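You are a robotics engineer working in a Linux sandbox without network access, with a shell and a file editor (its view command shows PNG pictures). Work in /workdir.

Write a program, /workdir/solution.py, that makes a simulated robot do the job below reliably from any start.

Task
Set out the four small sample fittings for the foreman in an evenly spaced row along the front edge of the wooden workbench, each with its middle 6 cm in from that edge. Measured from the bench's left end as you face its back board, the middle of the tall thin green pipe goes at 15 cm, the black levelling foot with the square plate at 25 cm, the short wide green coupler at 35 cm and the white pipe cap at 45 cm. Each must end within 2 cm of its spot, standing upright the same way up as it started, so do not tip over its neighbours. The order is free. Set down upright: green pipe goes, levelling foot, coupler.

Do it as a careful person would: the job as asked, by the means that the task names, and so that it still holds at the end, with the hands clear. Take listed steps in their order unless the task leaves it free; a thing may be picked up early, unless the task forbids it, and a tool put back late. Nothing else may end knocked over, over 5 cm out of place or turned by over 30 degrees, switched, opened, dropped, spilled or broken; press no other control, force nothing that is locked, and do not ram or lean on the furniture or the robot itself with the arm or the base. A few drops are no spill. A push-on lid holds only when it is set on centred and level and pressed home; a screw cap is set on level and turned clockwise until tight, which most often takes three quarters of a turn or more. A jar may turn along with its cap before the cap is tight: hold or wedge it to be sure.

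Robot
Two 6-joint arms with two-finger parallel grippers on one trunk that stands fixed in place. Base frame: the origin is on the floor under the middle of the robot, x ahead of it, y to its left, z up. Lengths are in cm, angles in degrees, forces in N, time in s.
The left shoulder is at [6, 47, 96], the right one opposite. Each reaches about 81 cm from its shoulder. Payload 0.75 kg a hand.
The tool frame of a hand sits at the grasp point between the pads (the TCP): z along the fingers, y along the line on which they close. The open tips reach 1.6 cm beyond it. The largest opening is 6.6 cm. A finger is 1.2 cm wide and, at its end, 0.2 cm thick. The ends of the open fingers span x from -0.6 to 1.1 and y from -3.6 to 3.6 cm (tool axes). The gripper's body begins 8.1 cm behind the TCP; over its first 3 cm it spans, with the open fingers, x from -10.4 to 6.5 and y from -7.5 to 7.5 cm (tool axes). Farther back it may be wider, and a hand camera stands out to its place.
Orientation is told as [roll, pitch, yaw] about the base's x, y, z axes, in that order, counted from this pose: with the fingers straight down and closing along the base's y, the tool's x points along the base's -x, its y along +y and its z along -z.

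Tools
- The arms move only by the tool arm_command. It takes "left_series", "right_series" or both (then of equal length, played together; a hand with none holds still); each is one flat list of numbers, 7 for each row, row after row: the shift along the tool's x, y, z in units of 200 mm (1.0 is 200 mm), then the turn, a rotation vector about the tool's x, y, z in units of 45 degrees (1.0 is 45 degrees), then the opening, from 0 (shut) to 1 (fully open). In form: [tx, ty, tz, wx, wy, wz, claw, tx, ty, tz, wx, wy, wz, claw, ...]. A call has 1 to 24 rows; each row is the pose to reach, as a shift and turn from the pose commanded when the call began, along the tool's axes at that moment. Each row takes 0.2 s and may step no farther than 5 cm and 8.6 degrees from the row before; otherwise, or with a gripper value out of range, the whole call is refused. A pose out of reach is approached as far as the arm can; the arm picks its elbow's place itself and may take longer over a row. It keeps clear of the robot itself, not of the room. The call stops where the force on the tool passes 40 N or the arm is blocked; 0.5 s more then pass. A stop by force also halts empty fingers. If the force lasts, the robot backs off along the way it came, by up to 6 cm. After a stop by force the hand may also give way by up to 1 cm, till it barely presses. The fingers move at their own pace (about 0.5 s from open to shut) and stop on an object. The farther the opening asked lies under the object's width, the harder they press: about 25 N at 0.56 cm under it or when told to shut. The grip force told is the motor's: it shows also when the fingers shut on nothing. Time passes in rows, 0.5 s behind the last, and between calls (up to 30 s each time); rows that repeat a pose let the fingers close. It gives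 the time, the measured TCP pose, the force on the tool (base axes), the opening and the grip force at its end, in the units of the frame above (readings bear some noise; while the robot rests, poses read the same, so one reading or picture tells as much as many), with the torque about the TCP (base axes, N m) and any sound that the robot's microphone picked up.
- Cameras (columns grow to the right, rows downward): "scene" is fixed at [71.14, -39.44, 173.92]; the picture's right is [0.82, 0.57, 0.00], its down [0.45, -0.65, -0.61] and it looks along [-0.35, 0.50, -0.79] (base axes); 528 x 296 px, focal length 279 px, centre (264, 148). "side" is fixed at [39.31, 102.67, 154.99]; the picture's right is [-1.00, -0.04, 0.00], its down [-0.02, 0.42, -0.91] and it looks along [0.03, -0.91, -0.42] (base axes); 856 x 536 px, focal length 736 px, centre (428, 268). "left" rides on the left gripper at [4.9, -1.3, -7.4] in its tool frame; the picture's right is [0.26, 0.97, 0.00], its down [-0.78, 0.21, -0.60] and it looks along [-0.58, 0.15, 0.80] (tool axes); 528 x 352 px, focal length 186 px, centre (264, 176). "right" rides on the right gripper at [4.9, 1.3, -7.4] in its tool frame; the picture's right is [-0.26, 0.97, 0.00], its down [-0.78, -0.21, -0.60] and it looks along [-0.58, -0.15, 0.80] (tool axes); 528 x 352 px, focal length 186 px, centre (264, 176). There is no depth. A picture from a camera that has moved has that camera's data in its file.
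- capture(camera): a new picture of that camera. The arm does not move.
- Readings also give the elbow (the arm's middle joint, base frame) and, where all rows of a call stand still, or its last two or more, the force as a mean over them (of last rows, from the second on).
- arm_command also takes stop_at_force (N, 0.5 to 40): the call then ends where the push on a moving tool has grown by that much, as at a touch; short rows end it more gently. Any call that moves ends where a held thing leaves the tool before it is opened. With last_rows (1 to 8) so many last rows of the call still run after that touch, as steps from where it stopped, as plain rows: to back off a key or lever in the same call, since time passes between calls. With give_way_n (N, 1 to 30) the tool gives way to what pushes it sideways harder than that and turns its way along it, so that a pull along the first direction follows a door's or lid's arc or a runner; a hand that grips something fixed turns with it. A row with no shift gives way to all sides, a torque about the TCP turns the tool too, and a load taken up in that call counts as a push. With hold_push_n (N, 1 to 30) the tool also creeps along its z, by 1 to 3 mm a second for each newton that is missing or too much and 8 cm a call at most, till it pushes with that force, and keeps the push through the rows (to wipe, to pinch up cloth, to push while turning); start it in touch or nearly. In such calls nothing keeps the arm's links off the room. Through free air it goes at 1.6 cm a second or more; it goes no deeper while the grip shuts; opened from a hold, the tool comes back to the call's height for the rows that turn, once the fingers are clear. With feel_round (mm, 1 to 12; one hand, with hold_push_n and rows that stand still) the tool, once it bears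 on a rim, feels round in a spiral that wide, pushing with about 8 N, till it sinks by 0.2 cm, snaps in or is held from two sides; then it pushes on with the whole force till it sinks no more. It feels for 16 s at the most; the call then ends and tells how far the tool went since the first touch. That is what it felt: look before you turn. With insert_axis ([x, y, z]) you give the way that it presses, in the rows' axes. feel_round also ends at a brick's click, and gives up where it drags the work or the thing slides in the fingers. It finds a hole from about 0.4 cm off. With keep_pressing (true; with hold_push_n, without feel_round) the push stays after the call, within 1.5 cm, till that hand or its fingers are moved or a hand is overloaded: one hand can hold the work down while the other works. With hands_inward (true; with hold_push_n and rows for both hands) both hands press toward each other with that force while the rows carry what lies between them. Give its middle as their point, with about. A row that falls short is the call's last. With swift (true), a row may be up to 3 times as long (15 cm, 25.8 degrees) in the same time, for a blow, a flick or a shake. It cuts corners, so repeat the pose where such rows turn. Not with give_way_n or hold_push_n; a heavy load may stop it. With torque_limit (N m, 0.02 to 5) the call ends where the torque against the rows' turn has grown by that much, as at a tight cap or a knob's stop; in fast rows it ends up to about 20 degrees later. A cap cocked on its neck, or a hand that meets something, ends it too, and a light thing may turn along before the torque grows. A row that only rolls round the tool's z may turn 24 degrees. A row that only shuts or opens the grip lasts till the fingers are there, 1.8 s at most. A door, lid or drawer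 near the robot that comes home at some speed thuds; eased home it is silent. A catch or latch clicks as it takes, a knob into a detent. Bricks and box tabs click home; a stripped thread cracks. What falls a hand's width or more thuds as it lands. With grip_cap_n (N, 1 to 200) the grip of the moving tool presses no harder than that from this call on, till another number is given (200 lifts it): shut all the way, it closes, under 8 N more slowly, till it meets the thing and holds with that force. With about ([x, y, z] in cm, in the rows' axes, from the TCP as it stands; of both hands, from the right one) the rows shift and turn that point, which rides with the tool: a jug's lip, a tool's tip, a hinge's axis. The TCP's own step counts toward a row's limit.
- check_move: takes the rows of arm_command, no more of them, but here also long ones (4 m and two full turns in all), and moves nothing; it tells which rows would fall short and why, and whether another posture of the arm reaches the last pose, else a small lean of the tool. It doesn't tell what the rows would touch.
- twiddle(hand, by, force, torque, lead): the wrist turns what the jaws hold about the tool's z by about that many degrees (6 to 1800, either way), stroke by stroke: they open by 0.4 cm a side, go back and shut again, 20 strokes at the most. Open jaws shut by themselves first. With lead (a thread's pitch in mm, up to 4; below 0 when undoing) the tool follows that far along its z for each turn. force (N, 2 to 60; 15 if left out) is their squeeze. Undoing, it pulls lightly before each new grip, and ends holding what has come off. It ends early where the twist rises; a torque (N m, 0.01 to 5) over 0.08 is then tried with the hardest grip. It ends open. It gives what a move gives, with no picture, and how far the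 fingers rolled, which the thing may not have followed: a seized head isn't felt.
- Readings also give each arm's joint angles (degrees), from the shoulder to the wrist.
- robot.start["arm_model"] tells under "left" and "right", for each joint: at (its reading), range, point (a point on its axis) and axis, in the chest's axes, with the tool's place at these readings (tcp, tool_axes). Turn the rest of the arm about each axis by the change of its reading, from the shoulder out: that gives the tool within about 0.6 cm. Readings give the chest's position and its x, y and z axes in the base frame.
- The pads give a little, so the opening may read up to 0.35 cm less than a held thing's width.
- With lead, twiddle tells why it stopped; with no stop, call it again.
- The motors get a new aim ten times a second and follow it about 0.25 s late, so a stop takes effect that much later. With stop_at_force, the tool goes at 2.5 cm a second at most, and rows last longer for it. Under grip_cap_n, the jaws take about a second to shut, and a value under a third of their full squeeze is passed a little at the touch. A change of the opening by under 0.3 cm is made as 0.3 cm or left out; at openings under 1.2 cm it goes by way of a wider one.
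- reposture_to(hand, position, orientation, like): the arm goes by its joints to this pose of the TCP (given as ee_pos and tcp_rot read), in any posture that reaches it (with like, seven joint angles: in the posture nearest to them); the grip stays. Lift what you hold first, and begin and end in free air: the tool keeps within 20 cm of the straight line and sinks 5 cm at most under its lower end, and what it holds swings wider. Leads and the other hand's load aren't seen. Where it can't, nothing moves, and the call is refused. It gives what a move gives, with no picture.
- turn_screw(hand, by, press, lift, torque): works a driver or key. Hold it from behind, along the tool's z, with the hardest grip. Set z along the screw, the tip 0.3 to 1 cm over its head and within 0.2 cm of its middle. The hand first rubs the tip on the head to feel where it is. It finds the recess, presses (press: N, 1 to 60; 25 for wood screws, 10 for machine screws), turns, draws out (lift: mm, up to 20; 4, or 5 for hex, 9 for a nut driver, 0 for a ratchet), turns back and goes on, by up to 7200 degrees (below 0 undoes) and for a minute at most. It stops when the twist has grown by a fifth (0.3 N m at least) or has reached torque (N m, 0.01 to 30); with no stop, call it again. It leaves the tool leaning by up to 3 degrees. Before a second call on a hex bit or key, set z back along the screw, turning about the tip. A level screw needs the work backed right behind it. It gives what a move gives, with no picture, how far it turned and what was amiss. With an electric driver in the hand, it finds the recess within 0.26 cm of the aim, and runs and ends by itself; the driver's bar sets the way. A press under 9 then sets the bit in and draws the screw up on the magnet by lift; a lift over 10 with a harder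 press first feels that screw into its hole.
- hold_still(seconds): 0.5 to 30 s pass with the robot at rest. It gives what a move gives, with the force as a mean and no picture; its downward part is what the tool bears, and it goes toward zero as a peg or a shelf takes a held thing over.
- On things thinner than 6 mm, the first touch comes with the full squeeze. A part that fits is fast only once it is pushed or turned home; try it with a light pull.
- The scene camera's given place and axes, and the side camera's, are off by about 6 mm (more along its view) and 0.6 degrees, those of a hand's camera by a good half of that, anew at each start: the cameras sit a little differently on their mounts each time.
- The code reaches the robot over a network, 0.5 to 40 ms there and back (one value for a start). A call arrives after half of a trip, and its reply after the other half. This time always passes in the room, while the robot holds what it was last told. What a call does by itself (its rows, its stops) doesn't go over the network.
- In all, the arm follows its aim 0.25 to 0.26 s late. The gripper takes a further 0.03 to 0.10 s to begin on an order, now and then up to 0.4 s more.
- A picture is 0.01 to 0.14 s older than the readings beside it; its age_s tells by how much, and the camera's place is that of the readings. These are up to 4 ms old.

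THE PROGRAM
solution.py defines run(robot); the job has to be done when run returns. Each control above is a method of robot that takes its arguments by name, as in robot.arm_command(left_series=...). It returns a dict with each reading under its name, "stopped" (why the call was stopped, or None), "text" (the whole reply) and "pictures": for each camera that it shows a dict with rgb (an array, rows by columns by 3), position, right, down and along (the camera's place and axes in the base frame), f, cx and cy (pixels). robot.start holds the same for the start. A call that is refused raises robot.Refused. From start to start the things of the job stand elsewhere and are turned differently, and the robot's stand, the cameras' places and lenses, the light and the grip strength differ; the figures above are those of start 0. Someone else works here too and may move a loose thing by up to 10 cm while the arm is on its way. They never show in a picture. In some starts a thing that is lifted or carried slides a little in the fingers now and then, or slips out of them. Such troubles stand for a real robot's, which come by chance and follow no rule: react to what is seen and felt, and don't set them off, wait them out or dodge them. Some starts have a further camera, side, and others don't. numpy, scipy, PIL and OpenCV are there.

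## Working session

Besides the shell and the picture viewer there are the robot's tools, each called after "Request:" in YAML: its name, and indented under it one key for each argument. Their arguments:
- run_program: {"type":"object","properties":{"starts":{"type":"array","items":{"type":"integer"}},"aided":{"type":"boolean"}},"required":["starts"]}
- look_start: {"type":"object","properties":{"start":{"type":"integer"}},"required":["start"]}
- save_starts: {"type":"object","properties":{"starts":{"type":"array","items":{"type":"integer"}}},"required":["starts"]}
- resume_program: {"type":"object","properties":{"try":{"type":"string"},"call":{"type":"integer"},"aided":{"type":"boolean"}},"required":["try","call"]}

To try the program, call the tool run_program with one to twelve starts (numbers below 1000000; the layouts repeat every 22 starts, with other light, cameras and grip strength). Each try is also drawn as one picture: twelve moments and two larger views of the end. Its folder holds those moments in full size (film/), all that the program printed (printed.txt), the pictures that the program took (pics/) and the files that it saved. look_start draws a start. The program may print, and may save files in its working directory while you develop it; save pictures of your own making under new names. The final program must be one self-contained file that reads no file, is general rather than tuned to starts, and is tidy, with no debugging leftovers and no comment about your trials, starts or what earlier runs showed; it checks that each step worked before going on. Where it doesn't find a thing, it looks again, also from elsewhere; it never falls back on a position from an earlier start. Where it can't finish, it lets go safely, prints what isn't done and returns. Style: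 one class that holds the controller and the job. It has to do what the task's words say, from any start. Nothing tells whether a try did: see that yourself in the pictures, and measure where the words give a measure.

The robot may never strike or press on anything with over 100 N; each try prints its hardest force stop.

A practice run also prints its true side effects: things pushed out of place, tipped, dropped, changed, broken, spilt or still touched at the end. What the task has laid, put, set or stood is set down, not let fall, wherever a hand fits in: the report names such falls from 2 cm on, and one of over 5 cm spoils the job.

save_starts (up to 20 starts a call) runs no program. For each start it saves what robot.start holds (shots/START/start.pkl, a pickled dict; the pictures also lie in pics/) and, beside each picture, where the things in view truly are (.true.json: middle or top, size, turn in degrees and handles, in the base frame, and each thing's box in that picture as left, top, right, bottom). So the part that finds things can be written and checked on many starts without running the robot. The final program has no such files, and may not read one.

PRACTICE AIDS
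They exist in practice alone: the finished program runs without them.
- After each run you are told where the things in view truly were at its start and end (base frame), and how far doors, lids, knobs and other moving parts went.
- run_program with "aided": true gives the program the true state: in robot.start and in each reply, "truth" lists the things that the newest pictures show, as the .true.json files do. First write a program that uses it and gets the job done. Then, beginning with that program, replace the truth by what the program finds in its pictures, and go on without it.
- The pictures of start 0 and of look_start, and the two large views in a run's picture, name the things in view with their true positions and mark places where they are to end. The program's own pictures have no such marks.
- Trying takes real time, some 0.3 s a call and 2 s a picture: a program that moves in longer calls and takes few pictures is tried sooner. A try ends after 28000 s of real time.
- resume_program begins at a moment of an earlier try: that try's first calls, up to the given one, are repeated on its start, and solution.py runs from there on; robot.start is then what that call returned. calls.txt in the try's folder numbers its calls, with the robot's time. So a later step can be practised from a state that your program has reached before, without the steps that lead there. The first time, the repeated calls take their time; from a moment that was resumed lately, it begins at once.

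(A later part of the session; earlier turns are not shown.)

View /workdir/runs/007_start0/film.png

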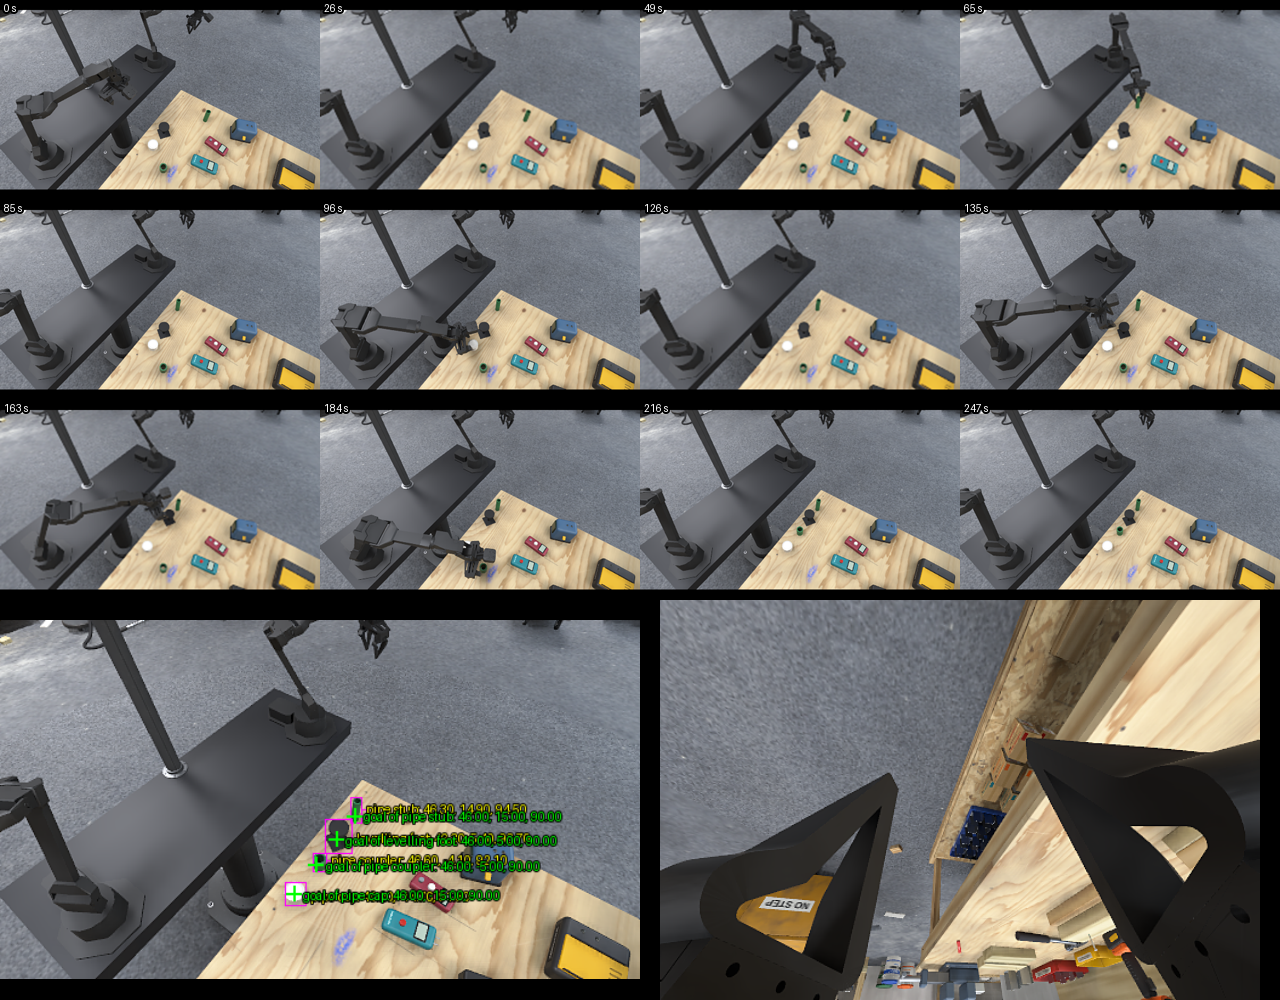

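```bash
cd /workdir && cut -c1-210 runs/007_start0/dbg.txt | sed -n 1,115p
```

```text
1 3s move l True to [ 19.01  69.52 111.  ] err [-0.    0.    0.19] [ 1.  -0.7 -0.1] F [2.7, 3.7, 0.4] w 6.6
3 11s move r True to [ 19.01 -69.52 111.  ] err [-0.13  0.28 -0.2 ] [ 0.1 -1.3  0.6] F [-1.5, 5.5, -1.9] w 6.6
5 11s search  foot [48.62 -3.05 90.  ] e[ 0.22 -0.15] pipe [63.7  17.17 90.  ] e[ 0.3  -0.43] pler [ 59.31 -19.37  90.  ] e[ 0.31 -0.37]  cap [ 48.36 -12.85  90.  ] e[ 0.26 -0.45]
7 19s move l True to [ 48.25  20.99 111.  ] err [-0.01 -0.03 -0.94] [1.4 0.9 0.4] F [-18.0, 10.1, -11.5] w 6.6
9 21s move l True to [ 51.15  23.89 111.  ] err [ 0.13 -0.07 -0.21] [ 0.2  0.1 -0.3] F [-19.9, 11.0, -12.8] w 6.6
12 27s move l True to [ 19.01  69.52 111.  ] err [ 0.08 -0.33  0.46] [ 0.4 -1.3 -0.3] F [3.1, 4.4, 0.4] w 6.6
14 34s move r True to [ 51.51 -23.02 111.  ] err [ 0.08  0.28 -0.21] [ 0.1 -0.3 -0.7] F [-23.1, -13.3, -15.6] w 6.6
16 36s move r True to [ 49.15 -19.66 111.  ] err [0.01 0.14 0.02] [-0.1  0.3 -0.2] F [-22.1, -13.7, -14.8] w 6.6
19 42s move r True to [ 19.01 -69.52 111.  ] err [-0.44  0.27 -0.06] [-0.  -0.1  0.3] F [-2.0, 4.4, -0.6] w 6.6
19 42s survey bench [39.99 30.19] True  foot [  8.39 -33.06] e[-0.04  0.03] pipe [ 23.45 -12.4 ] e[0.03 0.19] pler [ 19.07 -49.25] e[ 0.03 -0.07]  cap [  8.17 -42.56] e[0.03 0.03]
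19 42s next_plan green pipe left tilt 30 cost 0.0 stops [array([63.43, 17.79, 98.5 ]), array([45.98, 15.19, 98.5 ])]
21 50s move l True to [ 58.96  20.06 105.  ] err [ 0.14  0.23 -0.95] [1.2 0.4 0.6] F [-17.4, 9.3, -5.7] w 6.6
23 50s all_in_place True [('foot', 0.99, 1.64), ('pipe', 0.99, 1.78), ('pler', 0.91, 1.0), (' cap', 0.77, 1.12)]
24 50s sight True ('pipe', 0.93, 1.0) shift [ 0.21  0.33 -0.2 ] twist [-0.3  2.6  1.9] at [63.4  17.73] true [63.4, 17.6, 94.5]
25 52s move l True to [ 60.28  19.32 102.36] err [ 0.11 -0.02 -0.17] [ 0.2 -0.1 -0.2] F [2.1, -2.3, 5.6] w 6.6
26 52s sight True ('pipe', 0.88, 1.0) shift [ 0.21  0.31 -0.28] twist [-0.4  2.9  1.8] at [63.39 17.75] true [63.4, 17.6, 94.5]
27 53s move l True to [61.78 18.57 99.42] err [ 0.05  0.1  -0.16] [ 0.3  0.5 -0. ] F [-18.6, 9.6, -3.4] w 6.6
28 53s sight True ('pipe', 0.95, 1.0) shift [ 0.21  0.32 -0.38] twist [-0.5  3.2  1.5] at [63.36 17.8 ] true [63.4, 17.6, 94.5]
30 53s all_in_place True [('foot', 1.0, 1.21), ('pipe', 1.0, 1.46), ('pler', 0.87, 1.0), (' cap', 0.72, 1.0)]
31 53s sight True ('pipe', 0.95, 1.0) shift [ 0.24  0.3  -0.38] twist [-0.5  3.2  1.5] at [63.36 17.8 ] true [63.4, 17.6, 94.5]
32 54s move l True to [62.02 18.48 98.9 ] err [ 0.06 -0.01 -0.13] [-0.2  0.1  0.2] F [3.1, -2.6, 6.4] w 6.6
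33 56s move l True to [63.36 17.8  96.3 ] err [0.03 0.15 0.04] [0.1 0.  0.2] F [-20.4, 10.1, -2.5] w 6.6
33 56s approach True
34 58s grip True w 2.35 f 24.1 hold (array([3.37, 0.  , 5.46]), array([-0.51, -0.  , -0.86]))
35 60s move l True to [63.56 17.91 98.62] err [-0.02  0.08 -0.47] [0.3 0.3 0. ] F [-3.5, 0.9, -7.4] w 2.35
36 60s check_load True ('pipe', 0.86, 0.61) w 2.35 hold [ 3.29 -0.07  5.41] [-0.5   0.   -0.86] base [63.41 18.03 91.81] true [[63.5, 17.9, 96.2], 0]
37 65s move l True to [45.98 15.19 98.5 ] err [-0.02 -0.08  0.1 ] [ 0.1 -0.1  0.1] F [13.7, -10.1, 0.1] w 2.35
38 65s check_load True ('pipe', 0.98, 0.64) w 2.35 hold [ 3.41 -0.07  5.62] [-0.49 -0.   -0.87] base [45.82 15.16 92.03] true [[45.9, 15.0, 96.5], 1]
39 66s move l True to [46.18 15.12 97.77] err [-0.07  0.03  0.28] [-0.4 -0.5  0. ] F [0.3, -1.2, 5.6] w 2.35
40 67s move l True to [46.18 15.12 97.47] err [0.02 0.03 0.01] [ 0.  -0.1  0.1] F [-11.6, 8.1, -2.4] w 2.35
41 67s move l True to [46.18 15.12 97.17] err [ 0.07 -0.    0.11] [-0.2 -0.   0. ] F [0.7, -0.9, 4.5] w 2.35
42 68s move l True to [46.18 15.12 96.87] err [ 0.04 -0.01  0.05] [-0.1  0.1  0. ] F [0.9, -1.0, 6.0] w 2.35
43 69s move l True to [46.18 15.12 96.57] err [ 0.05 -0.    0.15] [-0.2  0.1  0. ] F [2.2, 0.5, 6.7] w 2.35
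44 70s move l True to [46.18 15.12 96.27] err [ 0.1  -0.06  0.36] [-0.4 -0.2  0. ] F [2.0, -1.5, 8.0] w 2.35
45 70s move l True to [46.18 15.12 95.97] err [ 0.16 -0.09  0.65] [-0.6 -0.5  0. ] F [3.3, -2.7, 11.8] w 2.35
46 71s move l True to [46.34 15.02 96.62] err [ 0.01 -0.01  0.01] [0. 0. 0.] F [-3.5, 1.4, 4.0] w 2.35
48 77s move l True to [ 43.96  16.91 101.75] err [-0.04 -0.07 -0.15] [-0.   0.1  0. ] F [11.0, -7.6, -0.6] w 6.6
49 77s sight True ('pipe', 0.95, 1.0) shift [ 0.14  0.38 -0.23] twist [-0.1  2.3  2. ] at [46.23 14.99] true [46.3, 14.9, 94.5]
50 78s move l True to [ 42.33  18.15 105.  ] err [-0.17 -0.06  0.11] [-0.1  0.2 -0.1] F [1.0, 0.6, -7.1] w 6.6
52 85s move l True to [ 19.01  69.52 111.  ] err [ 0.04 -0.31  0.68] [ 0.7 -1.6 -0.7] F [4.9, 6.3, 4.4] w 6.6
54 85s all_in_place True [('foot', 0.99, 1.93), ('pipe', 0.99, 2.0), ('pler', 0.94, 2.0), (' cap', 0.84, 1.59)]
54 85s refresh bench [39.99 30.19] True  foot [  8.41 -33.05] e[-0.02  0.04] pipe [  6.31 -15.2 ] e[-0.01  0.09] pler [ 19.06 -49.25] e[ 0.03 -0.06]  cap [  8.16 -42.55] e[0.02 0.04]
54 85s next_plan pipe cap right tilt 30 cost 0.3 stops [array([ 48.12, -12.36,  94.6 ]), array([ 45.96, -14.81,  94.6 ])]
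56 92s move r True to [ 43.39 -17.89 105.  ] err [-0.24  0.51 -0.05] [-0.   0.   0.1] F [-11.9, -8.4, -4.7] w 6.6
58 92s all_in_place True [('foot', 0.99, 1.93), ('pipe', 0.99, 2.0), ('pler', 0.94, 2.0), (' cap', 0.88, 1.57)]
59 92s sight True (' cap', 0.78, 1.0) shift [-0.17 -0.52  0.26] twist [-2.4  0.4  4. ] at [ 48.05 -12.46] true [48.1, -12.4, 91.8]
60 94s move r True to [ 45.78 -15.12  98.46] err [0.15 0.05 0.03] [ 0.  -0.2 -0.1] F [-8.7, -7.8, -0.2] w 6.6
61 94s sight True (' cap', 0.71, 1.0) shift [-0.12 -0.7   0.25] twist [-2.3  0.5  4.4] at [ 47.98 -12.5 ] true [48.1, -12.4, 91.8]
62 96s move r True to [ 46.81 -13.86  95.52] err [-0.19  0.21 -0.09] [0.1 0.1 0.4] F [-11.2, -10.7, 0.5] w 6.6
63 96s sight True (' cap', 0.68, 1.0) shift [ 0.01 -0.69  0.19] twist [-1.9  0.5  4.6] at [ 48.02 -12.5 ] true [48.1, -12.4, 91.8]
65 96s all_in_place True [('foot', 0.97, 1.62), ('pipe', 0.99, 2.0), ('pler', 0.94, 2.0), (' cap', 1.0, 0.75)]
66 96s sight True (' cap', 0.68, 1.0) shift [ 0.02 -0.67  0.18] twist [-2.   0.5  4.7] at [ 48.03 -12.47] true [48.1, -12.4, 91.8]
67 97s move r True to [ 47.05 -13.61  95.  ] err [-0.1   0.11  0.01] [0.1 0.1 0.2] F [-12.9, -9.3, -0.4] w 6.6
68 99s move r True to [ 48.03 -12.47  92.4 ] err [0.06 0.04 0.  ] [-0.4 -0.3  0. ] F [-12.8, -11.3, -0.2] w 6.6
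68 99s approach True
69 101s grip True w 5.03 f 23.0 hold (array([1.48, 0.  , 2.01]), array([-0.51, -0.  , -0.86]))
71 103s move r True to [ 48.17 -12.24  94.68] err [ 0.07  0.12 -0.14] [-0.1 -0.3  0.2] F [15.7, 13.2, -0.4] w 5.03
72 103s check_load True (' cap', 0.49, 0.74) w 5.03 hold [1.48 0.   2.01] [-0.51 -0.   -0.86] base [ 48.27 -12.22  91.97] true [[48.2, -12.3, 93.9], 0]
73 105s move r True to [ 45.96 -14.81  94.6 ] err [ 0.12 -0.    0.1 ] [-0.   0.2  0. ] F [15.7, 12.7, -2.0] w 5.03
74 105s check_load True (' cap', 0.75, 0.75) w 5.03 hold [ 1.37 -0.03  2.18] [-0.48 -0.01 -0.87] base [ 46.01 -14.89  92.13] true [[46.0, -15.0, 93.9], 1]
76 107s move r True to [ 46.05 -14.69  93.76] err [-0.07 -0.03  0.18] [ 0.3  0.  -0.1] F [-11.7, -8.6, -1.7] w 5.03
77 108s move r True to [ 46.05 -14.69  93.46] err [ 0.06 -0.05  0.05] [ 0.1  0.2 -0.1] F [-1.7, -0.9, 5.0] w 5.03
78 109s move r True to [ 46.05 -14.69  93.16] err [0.12 0.01 0.18] [ 0.3  0.  -0.2] F [2.7, 0.9, 5.7] w 5.03
79 109s move r True to [ 46.05 -14.69  92.86] err [0.1  0.04 0.19] [ 0.2  0.1 -0.2] F [2.1, 0.5, 6.8] w 5.03
80 110s move r True to [ 46.05 -14.69  92.56] err [0.08 0.05 0.13] [ 0.1  0.2 -0.2] F [0.5, -0.6, 5.5] w 5.03
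81 111s move r True to [ 46.05 -14.69  92.26] err [0.15 0.15 0.39] [ 0.5 -0.2 -0.1] F [2.5, 1.6, 7.7] w 5.03
82 112s move r True to [ 46.05 -14.69  91.96] err [0.2  0.2  0.67] [ 0.7 -0.5 -0.1] F [1.9, 0.3, 9.7] w 5.03
83 112s move r True to [ 46.25 -14.49  92.63] err [0.02 0.01 0.  ] [-0.   0.  -0.1] F [-5.4, -7.0, 2.3] w 5.03
85 118s move r True to [ 43.91 -16.23  97.8 ] err [ 0.02  0.16 -0.26] [ 0.1 -0.   0.3] F [11.4, 10.7, -2.6] w 6.6
86 118s sight True (' cap', 0.71, 1.0) shift [-0.08 -0.73  0.1 ] twist [-1.8  1.3  4.6] at [ 46.15 -14.76] true [46.2, -14.7, 91.8]
87 120s move r True to [ 40.5  -18.76 105.  ] err [-0.05 -0.22  0.1 ] [ 0.1  0.1 -0.2] F [1.6, 1.7, -7.1] w 6.6
89 127s move r True to [ 19.01 -69.52 111.  ] err [-0.45 -0.15 -0.33] [ 0.8  0.  -0.3] F [6.1, -7.6, 7.3] w 6.6
91 127s all_in_place True [('foot', 0.99, 1.93), ('pipe', 0.99, 2.0), ('pler', 0.94, 2.0), (' cap', 0.86, 1.71)]
91 127s refresh bench [39.99 30.19] True  foot [  8.41 -33.05] e[-0.02  0.04] pipe [  6.31 -15.22] e[-0.01  0.07] pler [ 19.06 -49.24] e[ 0.02 -0.06]  cap [  6.26 -44.85] e[0.03 0.04]
91 127s next_plan levelling foot right tilt 35 cost 0.3 stops [array([48.38, -2.86, 98.9 ]), array([45.97,  5.19, 98.9 ])]
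93 135s move r True to [ 44.36  -7.05 105.  ] err [-0.48  0.48  0.48] [ 0.1 -0.6 -0. ] F [-10.2, -11.1, -2.5] w 6.6
95 135s all_in_place True [('foot', 0.99, 1.9), ('pipe', 0.98, 2.0), ('pler', 0.94, 2.0), (' cap', 0.87, 1.71)]
96 135s sight True ('foot', 1.0, 1.0) shift [-0.07 -0.66  0.12] twist [-2.1  1.2  4.2] at [48.4  -2.83] true [48.4, -2.9, 93.7]
98 137s move r True to [ 45.62  -5.73 102.43] err [0.03 0.19 0.2 ] [ 0.3 -0.2  0. ] F [-4.3, -3.3, 1.9] w 6.6
99 137s sight True ('foot', 0.99, 0.98) shift [-0.04 -0.69  0.06] twist [-1.8  1.1  4.3] at [48.38 -2.8 ] true [48.4, -2.9, 93.7]
100 138s move r True to [46.95 -4.29 99.65] err [-0.04  0.   -0.05] [ 0.2  0.3 -0.1] F [-14.6, -13.7, -3.2] w 6.6
101 138s sight True ('foot', 0.99, 0.97) shift [ 0.03 -0.76  0.06] twist [-1.8  1.1  4.3] at [48.4  -2.85] true [48.4, -2.9, 93.7]
103 138s all_in_place True [('foot', 0.99, 1.5), ('pipe', 0.97, 2.0), ('pler', 0.94, 2.0), (' cap', 0.82, 1.33)]
104 138s sight True ('foot', 0.99, 0.97) shift [ 0.09 -0.81  0.02] twist [-1.8  1.1  4.3] at [48.41 -2.86] true [48.4, -2.9, 93.7]
106 140s move r True to [47.22 -4.1  99.16] err [-0.04  0.07  0.02] [-0.2  0.  -0. ] F [-13.1, -16.2, -3.5] w 6.6
107 142s move r True to [48.41 -2.86 96.7 ] err [-0.05 -0.03 -0.09] [0.  0.1 0.5] F [-14.2, -13.5, -1.2] w 6.6
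107 142s approach True
108 144s grip True w 5.15 f 25.4 hold (array([3.98, 0.  , 5.38]), array([-0.58, -0.  , -0.82]))
111 148s move r True to [48.52 -2.78 98.89] err [-0.07 -0.01 -0.18] [0.2 0.2 0.1] F [16.6, 19.8, -1.0] w 5.15
112 148s check_load True ('foot', 0.95, 0.73) w 5.15 hold [ 4.02 -0.04  5.37] [-0.58 -0.   -0.82] base [48.33 -2.91 92.01] true [[48.4, -2.9, 95.8], 0]
113 150s move r True to [45.97  5.19 98.9 ] err [-0.01 -0.17  0.96] [ 0.4 -0.6  0. ] F [-16.9, -24.6, -8.2] w 5.15
114 150s check_load True ('foot', 0.96, 0.73) w 5.15 hold [ 4.01 -0.04  5.38] [-0.58 -0.   -0.82] base [45.94  4.88 93.16] true [[45.9, 4.9, 96.9], 1]
115 152s move r True to [46.05  5.36 97.91] err [-0.06  0.11  0.11] [-0.  -0.1 -0.1] F [-12.0, -16.9, -4.0] w 5.15
116 153s move r True to [46.05  5.36 97.61] err [0.06 0.04 0.03] [ 0.1 -0.1 -0. ] F [13.8, 21.0, 2.4] w 5.15
117 153s move r True to [46.05  5.36 97.31] err [0.03 0.01 0.01] [-0. -0. -0.] F [13.4, 18.9, 1.8] w 5.15
118 154s move r True to [46.05  5.36 97.01] err [0.09 0.02 0.14] [ 0.2 -0.1 -0. ] F [14.1, 20.0, 2.6] w 5.15
119 155s move r True to [46.05  5.36 96.71] err [0.04 0.02 0.16] [0.3 0.2 0. ] F [13.8, 20.1, 2.1] w 5.15
120 156s move r True to [46.05  5.36 96.41] err [0.19 0.03 0.28] [ 0.6 -0.2 -0.2] F [7.3, 7.8, 8.2] w 5.15
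121 156s move r True to [46.05  5.36 96.11] err [0.23 0.12 0.57] [ 0.9 -0.5 -0.2] F [11.9, 14.4, 10.9] w 5.13
122 157s move r True to [46.27  5.48 96.67] err [0.06 0.08 0.04] [ 0.2 -0.2 -0.1] F [4.6, 4.7, 4.5] w 5.13
124 163s move r True to [ 44.15   2.71 101.36] err [ 0.08  0.14 -0.38] [-0.2  0.1 -0.1] F [16.5, 21.0, 1.6] w 6.6
125 163s sight True ('foot', 0.97, 0.99) shift [-0.   -0.82  0.11] twist [-1.8  1.1  4.3] at [46.27  5.41] true [46.3, 5.4, 93.7]
126 165s move r True to [ 42.37   0.54 105.  ] err [-0.04  0.06  0.06] [0.3 0.  0.3] F [13.4, 19.1, 3.5] w 6.6
128 173s move r True to [ 19.01 -69.52 111.  ] err [-0.33  0.19 -0.31] [ 0.7 -0.8  0.2] F [6.4, -6.5, 6.0] w 6.6
130 173s all_in_place True [('foot', 1.0, 1.77), ('pipe', 0.97, 2.0), ('pler', 0.97, 2.0), (' cap', 0.88, 2.0)]
130 173s refresh bench [39.99 30.19] True  foot [  6.36 -24.75] e[0.03 0.04] pipe [  6.32 -15.23] e[-0.01  0.06] pler [ 19.06 -49.24] e[ 0.02 -0.06]  cap [  6.26 -44.84] e[0.03 0.05]
130 173s next_plan green coupler right tilt 25 cost 0.8 stops [array([ 59.02, -19.06,  94.9 ]), array([45.97, -4.81, 94.9 ])]
132 179s move r True to [ 53.95 -21.73 105.  ] err [-0.27  0.21  0.6 ] [ 0.  -0.4  0.1] F [-15.3, -8.3, -5.4] w 6.6
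134 179s all_in_place True [('foot', 1.0, 1.77), ('pipe', 0.96, 2.0), ('pler', 0.98, 2.0), (' cap', 0.98, 1.0)]
135 179s sight True ('pler', 1.0, 1.0) shift [-0.36 -0.89  0.26] twist [-2.8  0.6  3.6] at [ 59.09 -19.34] true [59.0, -19.0, 92.1]
137 183s move r True to [ 56.47 -20.72  99.04] err [0.04 0.2  0.02] [-0.1 -0.2 -0.1] F [-16.4, -9.1, -4.8] w 6.6
138 183s sight True ('pler', 1.0, 1.0) shift [-0.34 -0.92  0.18] twist [-2.6  0.6  3.6] at [ 59.03 -19.3 ] true [59.0, -19.0, 92.1]
139 184s move r True to [ 57.68 -20.    95.96] err [-0.01  0.02 -0.01] [ 0.2  0.3 -0.2] F [-13.9, -8.2, -0.9] w 6.6
140 184s sight True ('pler', 0.94, 1.0) shift [-0.31 -0.92  0.15] twist [-2.6  0.6  3.6] at [ 58.96 -19.32] true [59.0, -19.0, 92.1]
142 184s all_in_place True [('foot', 1.0, 1.77), ('pipe', 0.96, 2.0), ('pler', 1.0, 0.95), (' cap', 0.96, 1.0)]
```

Request:
run_program:
  starts: [2,3,4,5,6,7,8,9,10,11]
  aided: true

```text
start 2: the program ran to its end; ended at 238 s after 177 calls; force stops 0; side effects: none; picture: runs/008_start2/film.png
truly, at the start (base frame, cm): pipe stub middle [43.1, 3.0, 94.5], turned -23.0 degrees; levelling foot middle [44.0, -15.3, 93.7], turned 133.0 degrees; pipe coupler middle [52.6, -40.0, 92.1], turned -107.0 degrees; pipe cap middle [55.6, -29.5, 91.8], turned -14.0 degrees; drill driver chuck middle [66.9, -44.0, 111.7], turned to -0.0 degrees (shut 0.0, open 360.0); moisture meter power button middle [67.2, -21.3, 93.5], slid to -0.0 (shut 0.0, open 0.4); laser distance meter clear button middle [66.2, -8.6, 93.3], slid to -0.0 (shut 0.0, open 0.4); moisture meter middle [69.6, -20.9, 91.5], turned -80.0 degrees; drill driver trigger middle [72.4, -42.0, 106.6], slid to -0.0 (shut 0.0, open 0.8)
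truly, at the end (base frame, cm): pipe stub middle [41.2, -0.2, 94.5], turned -26.0 degrees; levelling foot middle [41.2, -9.7, 93.7], turned 140.0 degrees; pipe coupler middle [41.0, -19.5, 92.1], turned -77.0 degrees; pipe cap middle [41.4, -29.9, 91.8], turned -7.0 degrees
truly, parts that move: drill driver chuck turns from 0 (shut) to 360 (open) degrees: -0 at the start, -0 to -0 on the way, -0 at the end; moisture meter power button slides from 0 (shut) to 4 (open) mm: -0 at the start, -0 to -0 on the way, -0 at the end; laser distance meter clear button slides from 0 (shut) to 4 (open) mm: -0 at the start, -0 to -0 on the way, -0 at the end; drill driver trigger slides from 0 (shut) to 8 (open) mm: -0 at the start, -0 to -0 on the way, -0 at the end; laser distance meter measure button slides from 0 (shut) to 4 (open) mm: -0 at the start, -0 to -0 on the way, -0 at the end; laser level switch turns from 0 (shut) to 50 (open) degrees: -0 at the start, -0 to -0 on the way, -0 at the end; drill driver direction switch slides from 0 (shut) to 12 (open) mm: 0 at the start, 0 to 0 on the way, 0 at the end; drill driver battery latch turns from 0 (shut) to 50 (open) degrees: 0 at the start, 0 to 0 on the way, 0 at the end
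Done: the green pipe is 0.4 cm from its spot.
Done: the levelling foot is 0.3 cm from its spot.
Done: the green coupler is 0.3 cm from its spot.
Done: the pipe cap is 0.4 cm from its spot.

start 3: the program ran to its end; ended at 241 s after 179 calls; force stops 0; side effects: none; picture: runs/008_start3/film.png
truly, at the start (base frame, cm): pipe stub middle [40.0, -1.9, 94.5], turned -2.0 degrees; levelling foot middle [53.8, -13.4, 93.7], turned 44.0 degrees; pipe coupler middle [47.8, -37.9, 92.1], turned -144.0 degrees; pipe cap middle [53.7, -25.1, 91.8], turned -90.0 degrees; drill driver chuck middle [66.9, -44.0, 111.7], turned to -0.0 degrees (shut 0.0, open 360.0); moisture meter power button middle [67.2, -21.3, 93.5], slid to -0.0 (shut 0.0, open 0.4); drill driver trigger middle [72.4, -42.0, 106.6], slid to -0.0 (shut 0.0, open 0.8); drill driver battery latch middle [69.1, -43.1, 93.8], turned to 0.0 degrees (shut 0.0, open 50.0); moisture meter middle [69.6, -20.9, 91.5], turned -80.0 degrees; drill driver direction switch middle [74.4, -41.9, 108.5], slid to 0.0 (shut 0.0, open 1.2); drill driver middle [75.8, -40.7, 104.9], turned 110.0 degrees; laser distance meter clear button middle [66.2, -8.6, 93.3], slid to -0.0 (shut 0.0, open 0.4)
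truly, at the end (base frame, cm): pipe stub middle [41.5, -0.6, 94.5], turned 2.0 degrees; levelling foot middle [40.7, -9.6, 93.7], turned 56.0 degrees; pipe coupler middle [41.3, -19.9, 92.1], turned -89.0 degrees; pipe cap middle [41.1, -29.7, 91.8], turned -89.0 degrees
truly, parts that move: drill driver chuck turns from 0 (shut) to 360 (open) degrees: -0 at the start, -0 to -0 on the way, -0 at the end; moisture meter power button slides from 0 (shut) to 4 (open) mm: -0 at the start, -0 to -0 on the way, -0 at the end; drill driver trigger slides from 0 (shut) to 8 (open) mm: -0 at the start, -0 to -0 on the way, -0 at the end; drill driver battery latch turns from 0 (shut) to 50 (open) degrees: 0 at the start, 0 to 0 on the way, 0 at the end; drill driver direction switch slides from 0 (shut) to 12 (open) mm: 0 at the start, 0 to 0 on the way, 0 at the end; laser distance meter clear button slides from 0 (shut) to 4 (open) mm: -0 at the start, -0 to -0 on the way, -0 at the end; laser distance meter measure button slides from 0 (shut) to 4 (open) mm: -0 at the start, -0 to -0 on the way, -0 at the end; laser level switch turns from 0 (shut) to 50 (open) degrees: -0 at the start, -0 to -0 on the way, -0 at the end
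Done: the green pipe is 0.7 cm from its spot.
Done: the levelling foot is 0.4 cm from its spot.
Done: the green coupler is 0.3 cm from its spot.
Done: the pipe cap is 0.1 cm from its spot.

start 4: the program ran to its end; ended at 243 s after 176 calls; force stops 0; side effects: none; picture: runs/008_start4/film.png
truly, at the start (base frame, cm): pipe stub middle [34.3, -0.9, 94.5], turned 175.0 degrees; levelling foot middle [48.7, -12.3, 93.7], turned -54.0 degrees; pipe coupler middle [40.2, -33.4, 92.1], turned -12.0 degrees; pipe cap middle [48.3, -28.6, 91.8], turned 14.0 degrees; drill driver chuck middle [61.9, -49.0, 111.7], turned to -0.0 degrees (shut 0.0, open 360.0); moisture meter power button middle [62.2, -26.3, 93.5], slid to -0.0 (shut 0.0, open 0.4)
truly, at the end (base frame, cm): pipe stub middle [36.5, -5.7, 94.5], turned 175.0 degrees; levelling foot middle [36.3, -14.8, 93.7], turned -47.0 degrees; pipe coupler middle [36.4, -24.6, 92.1], turned 12.0 degrees; pipe cap middle [36.4, -34.7, 91.8], turned 12.0 degrees
truly, parts that move: drill driver chuck turns from 0 (shut) to 360 (open) degrees: -0 at the start, -0 to -0 on the way, -0 at the end; moisture meter power button slides from 0 (shut) to 4 (open) mm: -0 at the start, -0 to -0 on the way, -0 at the end; laser distance meter clear button slides from 0 (shut) to 4 (open) mm: -0 at the start, -0 to -0 on the way, -0 at the end; laser distance meter measure button slides from 0 (shut) to 4 (open) mm: -0 at the start, -0 to -0 on the way, -0 at the end; drill driver trigger slides from 0 (shut) to 8 (open) mm: -0 at the start, -0 to -0 on the way, -0 at the end; drill driver direction switch slides from 0 (shut) to 12 (open) mm: 0 at the start, 0 to 0 on the way, 0 at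 the end; drill driver battery latch turns from 0 (shut) to 50 (open) degrees: 0 at the start, 0 to 0 on the way, 0 at the end; left screw slides from 0 (shut) to 31 (open) mm: 0 at the start, 0 to 0 on the way, 0 at the end
Done: the green pipe is 0.8 cm from its spot.
Done: the levelling foot is 0.3 cm from its spot.
Done: the green coupler is 0.4 cm from its spot.
Done: the pipe cap is 0.4 cm from its spot.

start 5: the program ran to its end; ended at 328 s after 257 calls; force stops 0; side effects: none; picture: runs/008_start5/film.png
truly, at the start (base frame, cm): pipe stub middle [59.0, 7.5, 94.5], turned -27.0 degrees; levelling foot middle [45.7, -8.2, 93.7], turned 150.0 degrees; pipe coupler middle [50.5, -37.0, 92.1], turned 131.0 degrees; pipe cap middle [52.0, -28.4, 91.8], turned 64.0 degrees; drill driver chuck middle [66.9, -44.0, 111.7], turned to -0.0 degrees (shut 0.0, open 360.0); drill driver trigger middle [72.4, -42.0, 106.6], slid to -0.0 (shut 0.0, open 0.8); drill driver battery latch middle [69.1, -43.1, 93.8], turned to 0.0 degrees (shut 0.0, open 50.0); moisture meter power button middle [67.2, -21.3, 93.5], slid to -0.0 (shut 0.0, open 0.4); drill driver direction switch middle [74.4, -41.9, 108.5], slid to 0.0 (shut 0.0, open 1.2); drill driver middle [75.8, -40.7, 104.9], turned 110.0 degrees; moisture meter middle [69.6, -20.9, 91.5], turned -80.0 degrees; battery pack middle [75.0, -41.0, 92.6], turned 110.0 degrees; laser distance meter clear button middle [66.2, -8.6, 93.3], slid to -0.0 (shut 0.0, open 0.4)
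truly, at the end (base frame, cm): pipe stub middle [40.6, 0.0, 94.5], turned -48.0 degrees; levelling foot middle [41.2, -9.7, 93.7], turned 153.0 degrees; pipe coupler middle [41.0, -20.0, 92.1], turned 160.0 degrees; pipe cap middle [41.0, -29.5, 91.8], turned 69.0 degrees
truly, parts that move: drill driver chuck turns from 0 (shut) to 360 (open) degrees: -0 at the start, -0 to -0 on the way, -0 at the end; drill driver trigger slides from 0 (shut) to 8 (open) mm: -0 at the start, -0 to -0 on the way, -0 at the end; drill driver battery latch turns from 0 (shut) to 50 (open) degrees: 0 at the start, 0 to 0 on the way, 0 at the end; moisture meter power button slides from 0 (shut) to 4 (open) mm: -0 at the start, -0 to -0 on the way, -0 at the end; drill driver direction switch slides from 0 (shut) to 12 (open) mm: 0 at the start, 0 to 0 on the way, 0 at the end; laser distance meter clear button slides from 0 (shut) to 4 (open) mm: -0 at the start, -0 to -0 on the way, -0 at the end; laser distance meter measure button slides from 0 (shut) to 4 (open) mm: -0 at the start, -0 to -0 on the way, -0 at the end; laser level switch turns from 0 (shut) to 50 (open) degrees: -0 at the start, -0 to -0 on the way, -0 at the end
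Done: the green pipe is 0.4 cm from its spot.
Done: the levelling foot is 0.3 cm from its spot.
Done: the green coupler is 0.1 cm from its spot.
Done: the pipe cap is 0.3 cm from its spot.

start 6: the program ran to its end; ended at 240 s after 176 calls; force stops 0; side effects: none; picture: runs/008_start6/film.png
truly, at the start (base frame, cm): pipe stub middle [56.0, 10.4, 94.5], turned 135.0 degrees; levelling foot middle [53.7, -6.3, 93.7], turned 61.0 degrees; pipe coupler middle [44.3, -29.2, 92.1], turned -165.0 degrees; pipe cap middle [55.1, -25.1, 91.8], turned 151.0 degrees
truly, at the end (base frame, cm): pipe stub middle [46.4, 4.8, 94.5], turned 125.0 degrees; levelling foot middle [46.3, -4.8, 93.7], turned 67.0 degrees; pipe coupler middle [45.9, -14.6, 92.1], turned -152.0 degrees; pipe cap middle [46.1, -24.9, 91.8], turned 156.0 degrees
truly, parts that move: laser distance meter clear button slides from 0 (shut) to 4 (open) mm: -0 at the start, -0 to -0 on the way, -0 at the end; laser distance meter measure button slides from 0 (shut) to 4 (open) mm: -0 at the start, -0 to -0 on the way, -0 at the end; laser level switch turns from 0 (shut) to 50 (open) degrees: -0 at the start, -0 to -0 on the way, -0 at the end; moisture meter power button slides from 0 (shut) to 4 (open) mm: -0 at the start, -0 to -0 on the way, -0 at the end; drill driver chuck turns from 0 (shut) to 360 (open) degrees: -0 at the start, -0 to -0 on the way, -0 at the end; drill driver trigger slides from 0 (shut) to 8 (open) mm: -0 at the start, -0 to -0 on the way, -0 at the end; drill driver battery latch turns from 0 (shut) to 50 (open) degrees: 0 at the start, 0 to 0 on the way, 0 at the end; spare battery latch turns from 0 (shut) to 50 (open) degrees: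 -0 at the start, -0 to -0 on the way, -0 at the end
Done: the green pipe is 0.5 cm from its spot.
Done: the levelling foot is 0.3 cm from its spot.
Done: the green coupler is 0.2 cm from its spot.
Done: the pipe cap is 0.2 cm from its spot.

start 7: the program ran to its end; ended at 248 s after 182 calls; force stops 0; side effects: none; picture: runs/008_start7/film.png
truly, at the start (base frame, cm): pipe stub middle [50.2, 9.3, 94.5], turned 171.0 degrees; levelling foot middle [52.5, -3.8, 93.7], turned -157.0 degrees; pipe coupler middle [46.8, -31.8, 92.1], turned -90.0 degrees; pipe cap middle [57.0, -14.8, 91.8], turned -44.0 degrees; drill driver chuck middle [66.9, -39.0, 111.7], turned to -0.0 degrees (shut 0.0, open 360.0); moisture meter power button middle [67.2, -16.3, 93.5], slid to -0.0 (shut 0.0, open 0.4); laser distance meter clear button middle [66.2, -3.6, 93.3], slid to -0.0 (shut 0.0, open 0.4); moisture meter middle [69.6, -15.9, 91.5], turned -80.0 degrees
truly, at the end (base frame, cm): pipe stub middle [41.2, 4.8, 94.5], turned 161.0 degrees; levelling foot middle [41.0, -4.7, 93.7], turned -149.0 degrees; pipe coupler middle [41.2, -14.7, 92.1], turned -69.0 degrees; pipe cap middle [41.1, -24.9, 91.8], turned -44.0 degrees
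truly, parts that move: drill driver chuck turns from 0 (shut) to 360 (open) degrees: -0 at the start, -0 to -0 on the way, -0 at the end; moisture meter power button slides from 0 (shut) to 4 (open) mm: -0 at the start, -0 to -0 on the way, -0 at the end; laser distance meter clear button slides from 0 (shut) to 4 (open) mm: -0 at the start, -0 to -0 on the way, -0 at the end; laser distance meter measure button slides from 0 (shut) to 4 (open) mm: -0 at the start, -0 to -0 on the way, -0 at the end; drill driver trigger slides from 0 (shut) to 8 (open) mm: -0 at the start, -0 to -0 on the way, -0 at the end; drill driver direction switch slides from 0 (shut) to 12 (open) mm: 0 at the start, 0 to 0 on the way, 0 at the end; drill driver battery latch turns from 0 (shut) to 50 (open) degrees: 0 at the start, 0 to 0 on the way, 0 at the end; spare battery latch turns from 0 (shut) to 50 (open) degrees: -0 at the start, -0 to -0 on the way, -0 at the end
Done: the green pipe is 0.3 cm from its spot.
Done: the levelling foot is 0.2 cm from its spot.
Done: the green coupler is 0.2 cm from its spot.
Done: the pipe cap is 0.1 cm from its spot.

start 8: the program ran to its end; ended at 239 s after 179 calls; force stops 0; side effects: none; picture: runs/008_start8/film.png
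truly, at the start (base frame, cm): pipe stub middle [45.7, 5.8, 94.5], turned -89.0 degrees; levelling foot middle [44.9, -17.1, 93.7], turned -70.0 degrees; pipe coupler middle [63.5, -32.9, 92.1], turned 147.0 degrees; pipe cap middle [54.6, -31.0, 91.8], turned 142.0 degrees; drill driver chuck middle [66.9, -44.0, 111.7], turned to -0.0 degrees (shut 0.0, open 360.0); moisture meter power button middle [67.2, -21.3, 93.5], slid to -0.0 (shut 0.0, open 0.4)
truly, at the end (base frame, cm): pipe stub middle [41.6, -0.3, 94.5], turned -96.0 degrees; levelling foot middle [41.2, -9.7, 93.7], turned -61.0 degrees; pipe coupler middle [41.1, -19.9, 92.1], turned -161.0 degrees; pipe cap middle [41.5, -29.8, 91.8], turned 148.0 degrees
truly, parts that move: drill driver chuck turns from 0 (shut) to 360 (open) degrees: -0 at the start, -0 to -0 on the way, -0 at the end; moisture meter power button slides from 0 (shut) to 4 (open) mm: -0 at the start, -0 to -0 on the way, -0 at the end; laser distance meter clear button slides from 0 (shut) to 4 (open) mm: -0 at the start, -0 to -0 on the way, -0 at the end; laser distance meter measure button slides from 0 (shut) to 4 (open) mm: -0 at the start, -0 to -0 on the way, -0 at the end; drill driver trigger slides from 0 (shut) to 8 (open) mm: -0 at the start, -0 to -0 on the way, -0 at the end; drill driver direction switch slides from 0 (shut) to 12 (open) mm: 0 at the start, 0 to 0 on the way, 0 at the end; drill driver battery latch turns from 0 (shut) to 50 (open) degrees: 0 at the start, 0 to 0 on the way, 0 at the end; left screw slides from 0 (shut) to 31 (open) mm: 0 at the start, 0 to 0 on the way, 0 at the end
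Done: the green pipe is 0.7 cm from its spot.
Done: the levelling foot is 0.3 cm from its spot.
Done: the green coupler is 0.1 cm from its spot.
Done: the pipe cap is 0.5 cm from its spot.

start 9: the program ran to its end; ended at 240 s after 176 calls; force stops 0; side effects: none; picture: runs/008_start9/film.png
truly, at the start (base frame, cm): pipe stub middle [43.8, -0.2, 94.5], turned -113.0 degrees; levelling foot middle [52.3, -6.6, 93.7], turned -120.0 degrees; pipe coupler middle [39.1, -34.1, 92.1], turned 161.0 degrees; pipe cap middle [44.7, -23.3, 91.8], turned 65.0 degrees; drill driver chuck middle [61.9, -44.0, 111.7], turned to -0.0 degrees (shut 0.0, open 360.0); moisture meter power button middle [62.2, -21.3, 93.5], slid to -0.0 (shut 0.0, open 0.4); drill driver trigger middle [67.4, -42.0, 106.6], slid to -0.0 (shut 0.0, open 0.8); moisture meter middle [64.6, -20.9, 91.5], turned -80.0 degrees; drill driver battery latch middle [64.1, -43.1, 93.8], turned to 0.0 degrees (shut 0.0, open 50.0); drill driver direction switch middle [69.4, -41.9, 108.5], slid to 0.0 (shut 0.0, open 1.2); laser distance meter clear button middle [61.2, -8.6, 93.3], slid to -0.0 (shut 0.0, open 0.4); drill driver middle [70.8, -40.7, 104.9], turned 110.0 degrees; laser distance meter measure button middle [64.2, -8.9, 93.3], slid to -0.0 (shut 0.0, open 0.4); laser distance meter middle [65.0, -9.0, 91.4], turned -96.0 degrees; battery pack middle [70.0, -41.0, 92.6], turned 110.0 degrees
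truly, at the end (base frame, cm): pipe stub middle [36.2, -0.3, 94.5], turned -119.0 degrees; levelling foot middle [36.0, -9.9, 93.7], turned -109.0 degrees; pipe coupler middle [36.0, -19.3, 92.1], turned -177.0 degrees; pipe cap middle [36.4, -29.5, 91.8], turned 29.0 degrees
truly, parts that move: drill driver chuck turns from 0 (shut) to 360 (open) degrees: -0 at the start, -0 to -0 on the way, -0 at the end; moisture meter power button slides from 0 (shut) to 4 (open) mm: -0 at the start, -0 to -0 on the way, -0 at the end; drill driver trigger slides from 0 (shut) to 8 (open) mm: -0 at the start, -0 to -0 on the way, -0 at the end; drill driver battery latch turns from 0 (shut) to 50 (open) degrees: 0 at the start, 0 to 0 on the way, 0 at the end; drill driver direction switch slides from 0 (shut) to 12 (open) mm: 0 at the start, 0 to 0 on the way, 0 at the end; laser distance meter clear button slides from 0 (shut) to 4 (open) mm: -0 at the start, -0 to -0 on the way, -0 at the end; laser distance meter measure button slides from 0 (shut) to 4 (open) mm: -0 at the start, -0 to -0 on the way, -0 at the end; laser level switch turns from 0 (shut) to 50 (open) degrees: -0 at the start, -0 to -0 on the way, -0 at the end
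Done: the green pipe is 0.3 cm from its spot.
Done: the levelling foot is 0.1 cm from its spot.
Done: the green coupler is 0.7 cm from its spot.
Done: the pipe cap is 0.6 cm from its spot.

start 10: the program ran to its end; ended at 249 s after 170 calls; force stops 0; side effects: none; picture: runs/008_start10/film.png
truly, at the start (base frame, cm): pipe stub middle [60.5, 5.6, 94.5], turned 65.0 degrees; framing bench top top [78.0, -105.0, 90.0], turned -90.0 degrees; levelling foot middle [52.8, 1.4, 93.7], turned -101.0 degrees; pipe coupler middle [49.0, -27.4, 92.1], turned 3.0 degrees; pipe cap middle [55.7, -20.3, 91.8], turned 35.0 degrees; drill driver chuck middle [66.9, -44.0, 111.7], turned to -0.0 degrees (shut 0.0, open 360.0); drill driver trigger middle [72.4, -42.0, 106.6], slid to -0.0 (shut 0.0, open 0.8); moisture meter power button middle [67.2, -21.3, 93.5], slid to -0.0 (shut 0.0, open 0.4); drill driver battery latch middle [69.1, -43.1, 93.8], turned to 0.0 degrees (shut 0.0, open 50.0); drill driver direction switch middle [74.4, -41.9, 108.5], slid to 0.0 (shut 0.0, open 1.2); moisture meter middle [69.6, -20.9, 91.5], turned -80.0 degrees; drill driver middle [75.8, -40.7, 104.9], turned 110.0 degrees; laser distance meter clear button middle [66.2, -8.6, 93.3], slid to -0.0 (shut 0.0, open 0.4); battery pack middle [75.0, -41.0, 92.6], turned 110.0 degrees; laser distance meter measure button middle [69.2, -8.9, 93.3], slid to -0.0 (shut 0.0, open 0.4)
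truly, at the end (base frame, cm): pipe stub middle [40.8, -0.1, 94.5], turned 49.0 degrees; framing bench top top [78.0, -105.0, 90.0], turned -90.0 degrees; levelling foot middle [41.0, -10.2, 93.7], turned -118.0 degrees; pipe coupler middle [41.0, -20.0, 92.1], turned 16.0 degrees; pipe cap middle [41.2, -29.5, 91.8], turned 33.0 degrees
truly, parts that move: drill driver chuck turns from 0 (shut) to 360 (open) degrees: -0 at the start, -0 to -0 on the way, -0 at the end; drill driver trigger slides from 0 (shut) to 8 (open) mm: -0 at the start, -0 to -0 on the way, -0 at the end; moisture meter power button slides from 0 (shut) to 4 (open) mm: -0 at the start, -0 to -0 on the way, -0 at the end; drill driver battery latch turns from 0 (shut) to 50 (open) degrees: 0 at the start, 0 to 0 on the way, 0 at the end; drill driver direction switch slides from 0 (shut) to 12 (open) mm: 0 at the start, 0 to 0 on the way, 0 at the end; laser distance meter clear button slides from 0 (shut) to 4 (open) mm: -0 at the start, -0 to -0 on the way, -0 at the end; laser distance meter measure button slides from 0 (shut) to 4 (open) mm: -0 at the start, -0 to -0 on the way, -0 at the end; spare battery latch turns from 0 (shut) to 50 (open) degrees: -0 at the start, -0 to -0 on the way, -0 at the end
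Done: the green pipe is 0.2 cm from its spot.
Done: the levelling foot is 0.2 cm from its spot.
Done: the green coupler is 0.1 cm from its spot.
Done: the pipe cap is 0.5 cm from its spot.

start 11: the program ran to its end; ended at 238 s after 177 calls; force stops 0; side effects: none; picture: runs/008_start11/film.png
truly, at the start (base frame, cm): pipe stub middle [46.5, -2.4, 94.5], turned 24.0 degrees; levelling foot middle [53.6, -7.3, 93.7], turned -86.0 degrees; pipe coupler middle [51.4, -31.4, 92.1], turned -52.0 degrees; pipe cap middle [53.3, -16.8, 91.8], turned -45.0 degrees; drill driver chuck middle [66.9, -44.0, 111.7], turned to -0.0 degrees (shut 0.0, open 360.0); drill driver trigger middle [72.4, -42.0, 106.6], slid to -0.0 (shut 0.0, open 0.8); drill driver battery latch middle [69.1, -43.1, 93.8], turned to 0.0 degrees (shut 0.0, open 50.0); drill driver direction switch middle [74.4, -41.9, 108.5], slid to 0.0 (shut 0.0, open 1.2); drill driver middle [75.8, -40.7, 104.9], turned 110.0 degrees; moisture meter power button middle [67.2, -21.3, 93.5], slid to -0.0 (shut 0.0, open 0.4); moisture meter middle [69.6, -20.9, 91.5], turned -80.0 degrees; battery pack middle [75.0, -41.0, 92.6], turned 110.0 degrees; laser distance meter clear button middle [66.2, -8.6, 93.3], slid to -0.0 (shut 0.0, open 0.4); laser distance meter measure button middle [69.2, -8.9, 93.3], slid to -0.0 (shut 0.0, open 0.4); laser distance meter middle [70.0, -9.0, 91.4], turned -96.0 degrees
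truly, at the end (base frame, cm): pipe stub middle [41.2, -0.1, 94.5], turned 22.0 degrees; levelling foot middle [40.9, -9.7, 93.7], turned -79.0 degrees; pipe coupler middle [41.0, -20.0, 92.1], turned -33.0 degrees; pipe cap middle [41.0, -29.6, 91.8], turned -60.0 degrees
truly, parts that move: drill driver chuck turns from 0 (shut) to 360 (open) degrees: -0 at the start, -0 to -0 on the way, -0 at the end; drill driver trigger slides from 0 (shut) to 8 (open) mm: -0 at the start, -0 to -0 on the way, -0 at the end; drill driver battery latch turns from 0 (shut) to 50 (open) degrees: 0 at the start, 0 to 0 on the way, 0 at the end; drill driver direction switch slides from 0 (shut) to 12 (open) mm: 0 at the start, 0 to 0 on the way, 0 at the end; moisture meter power button slides from 0 (shut) to 4 (open) mm: -0 at the start, -0 to -0 on the way, -0 at the end; laser distance meter clear button slides from 0 (shut) to 4 (open) mm: -0 at the start, -0 to -0 on the way, -0 at the end; laser distance meter measure button slides from 0 (shut) to 4 (open) mm: -0 at the start, -0 to -0 on the way, -0 at the end; laser level switch turns from 0 (shut) to 50 (open) degrees: -0 at the start, -0 to -0 on the way, -0 at the end
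Done: the green pipe is 0.2 cm from its spot.
Done: the levelling foot is 0.3 cm from its spot.
Done: the green coupler is 0.1 cm from its spot.
Done: the pipe cap is 0.2 cm from its spot.
```

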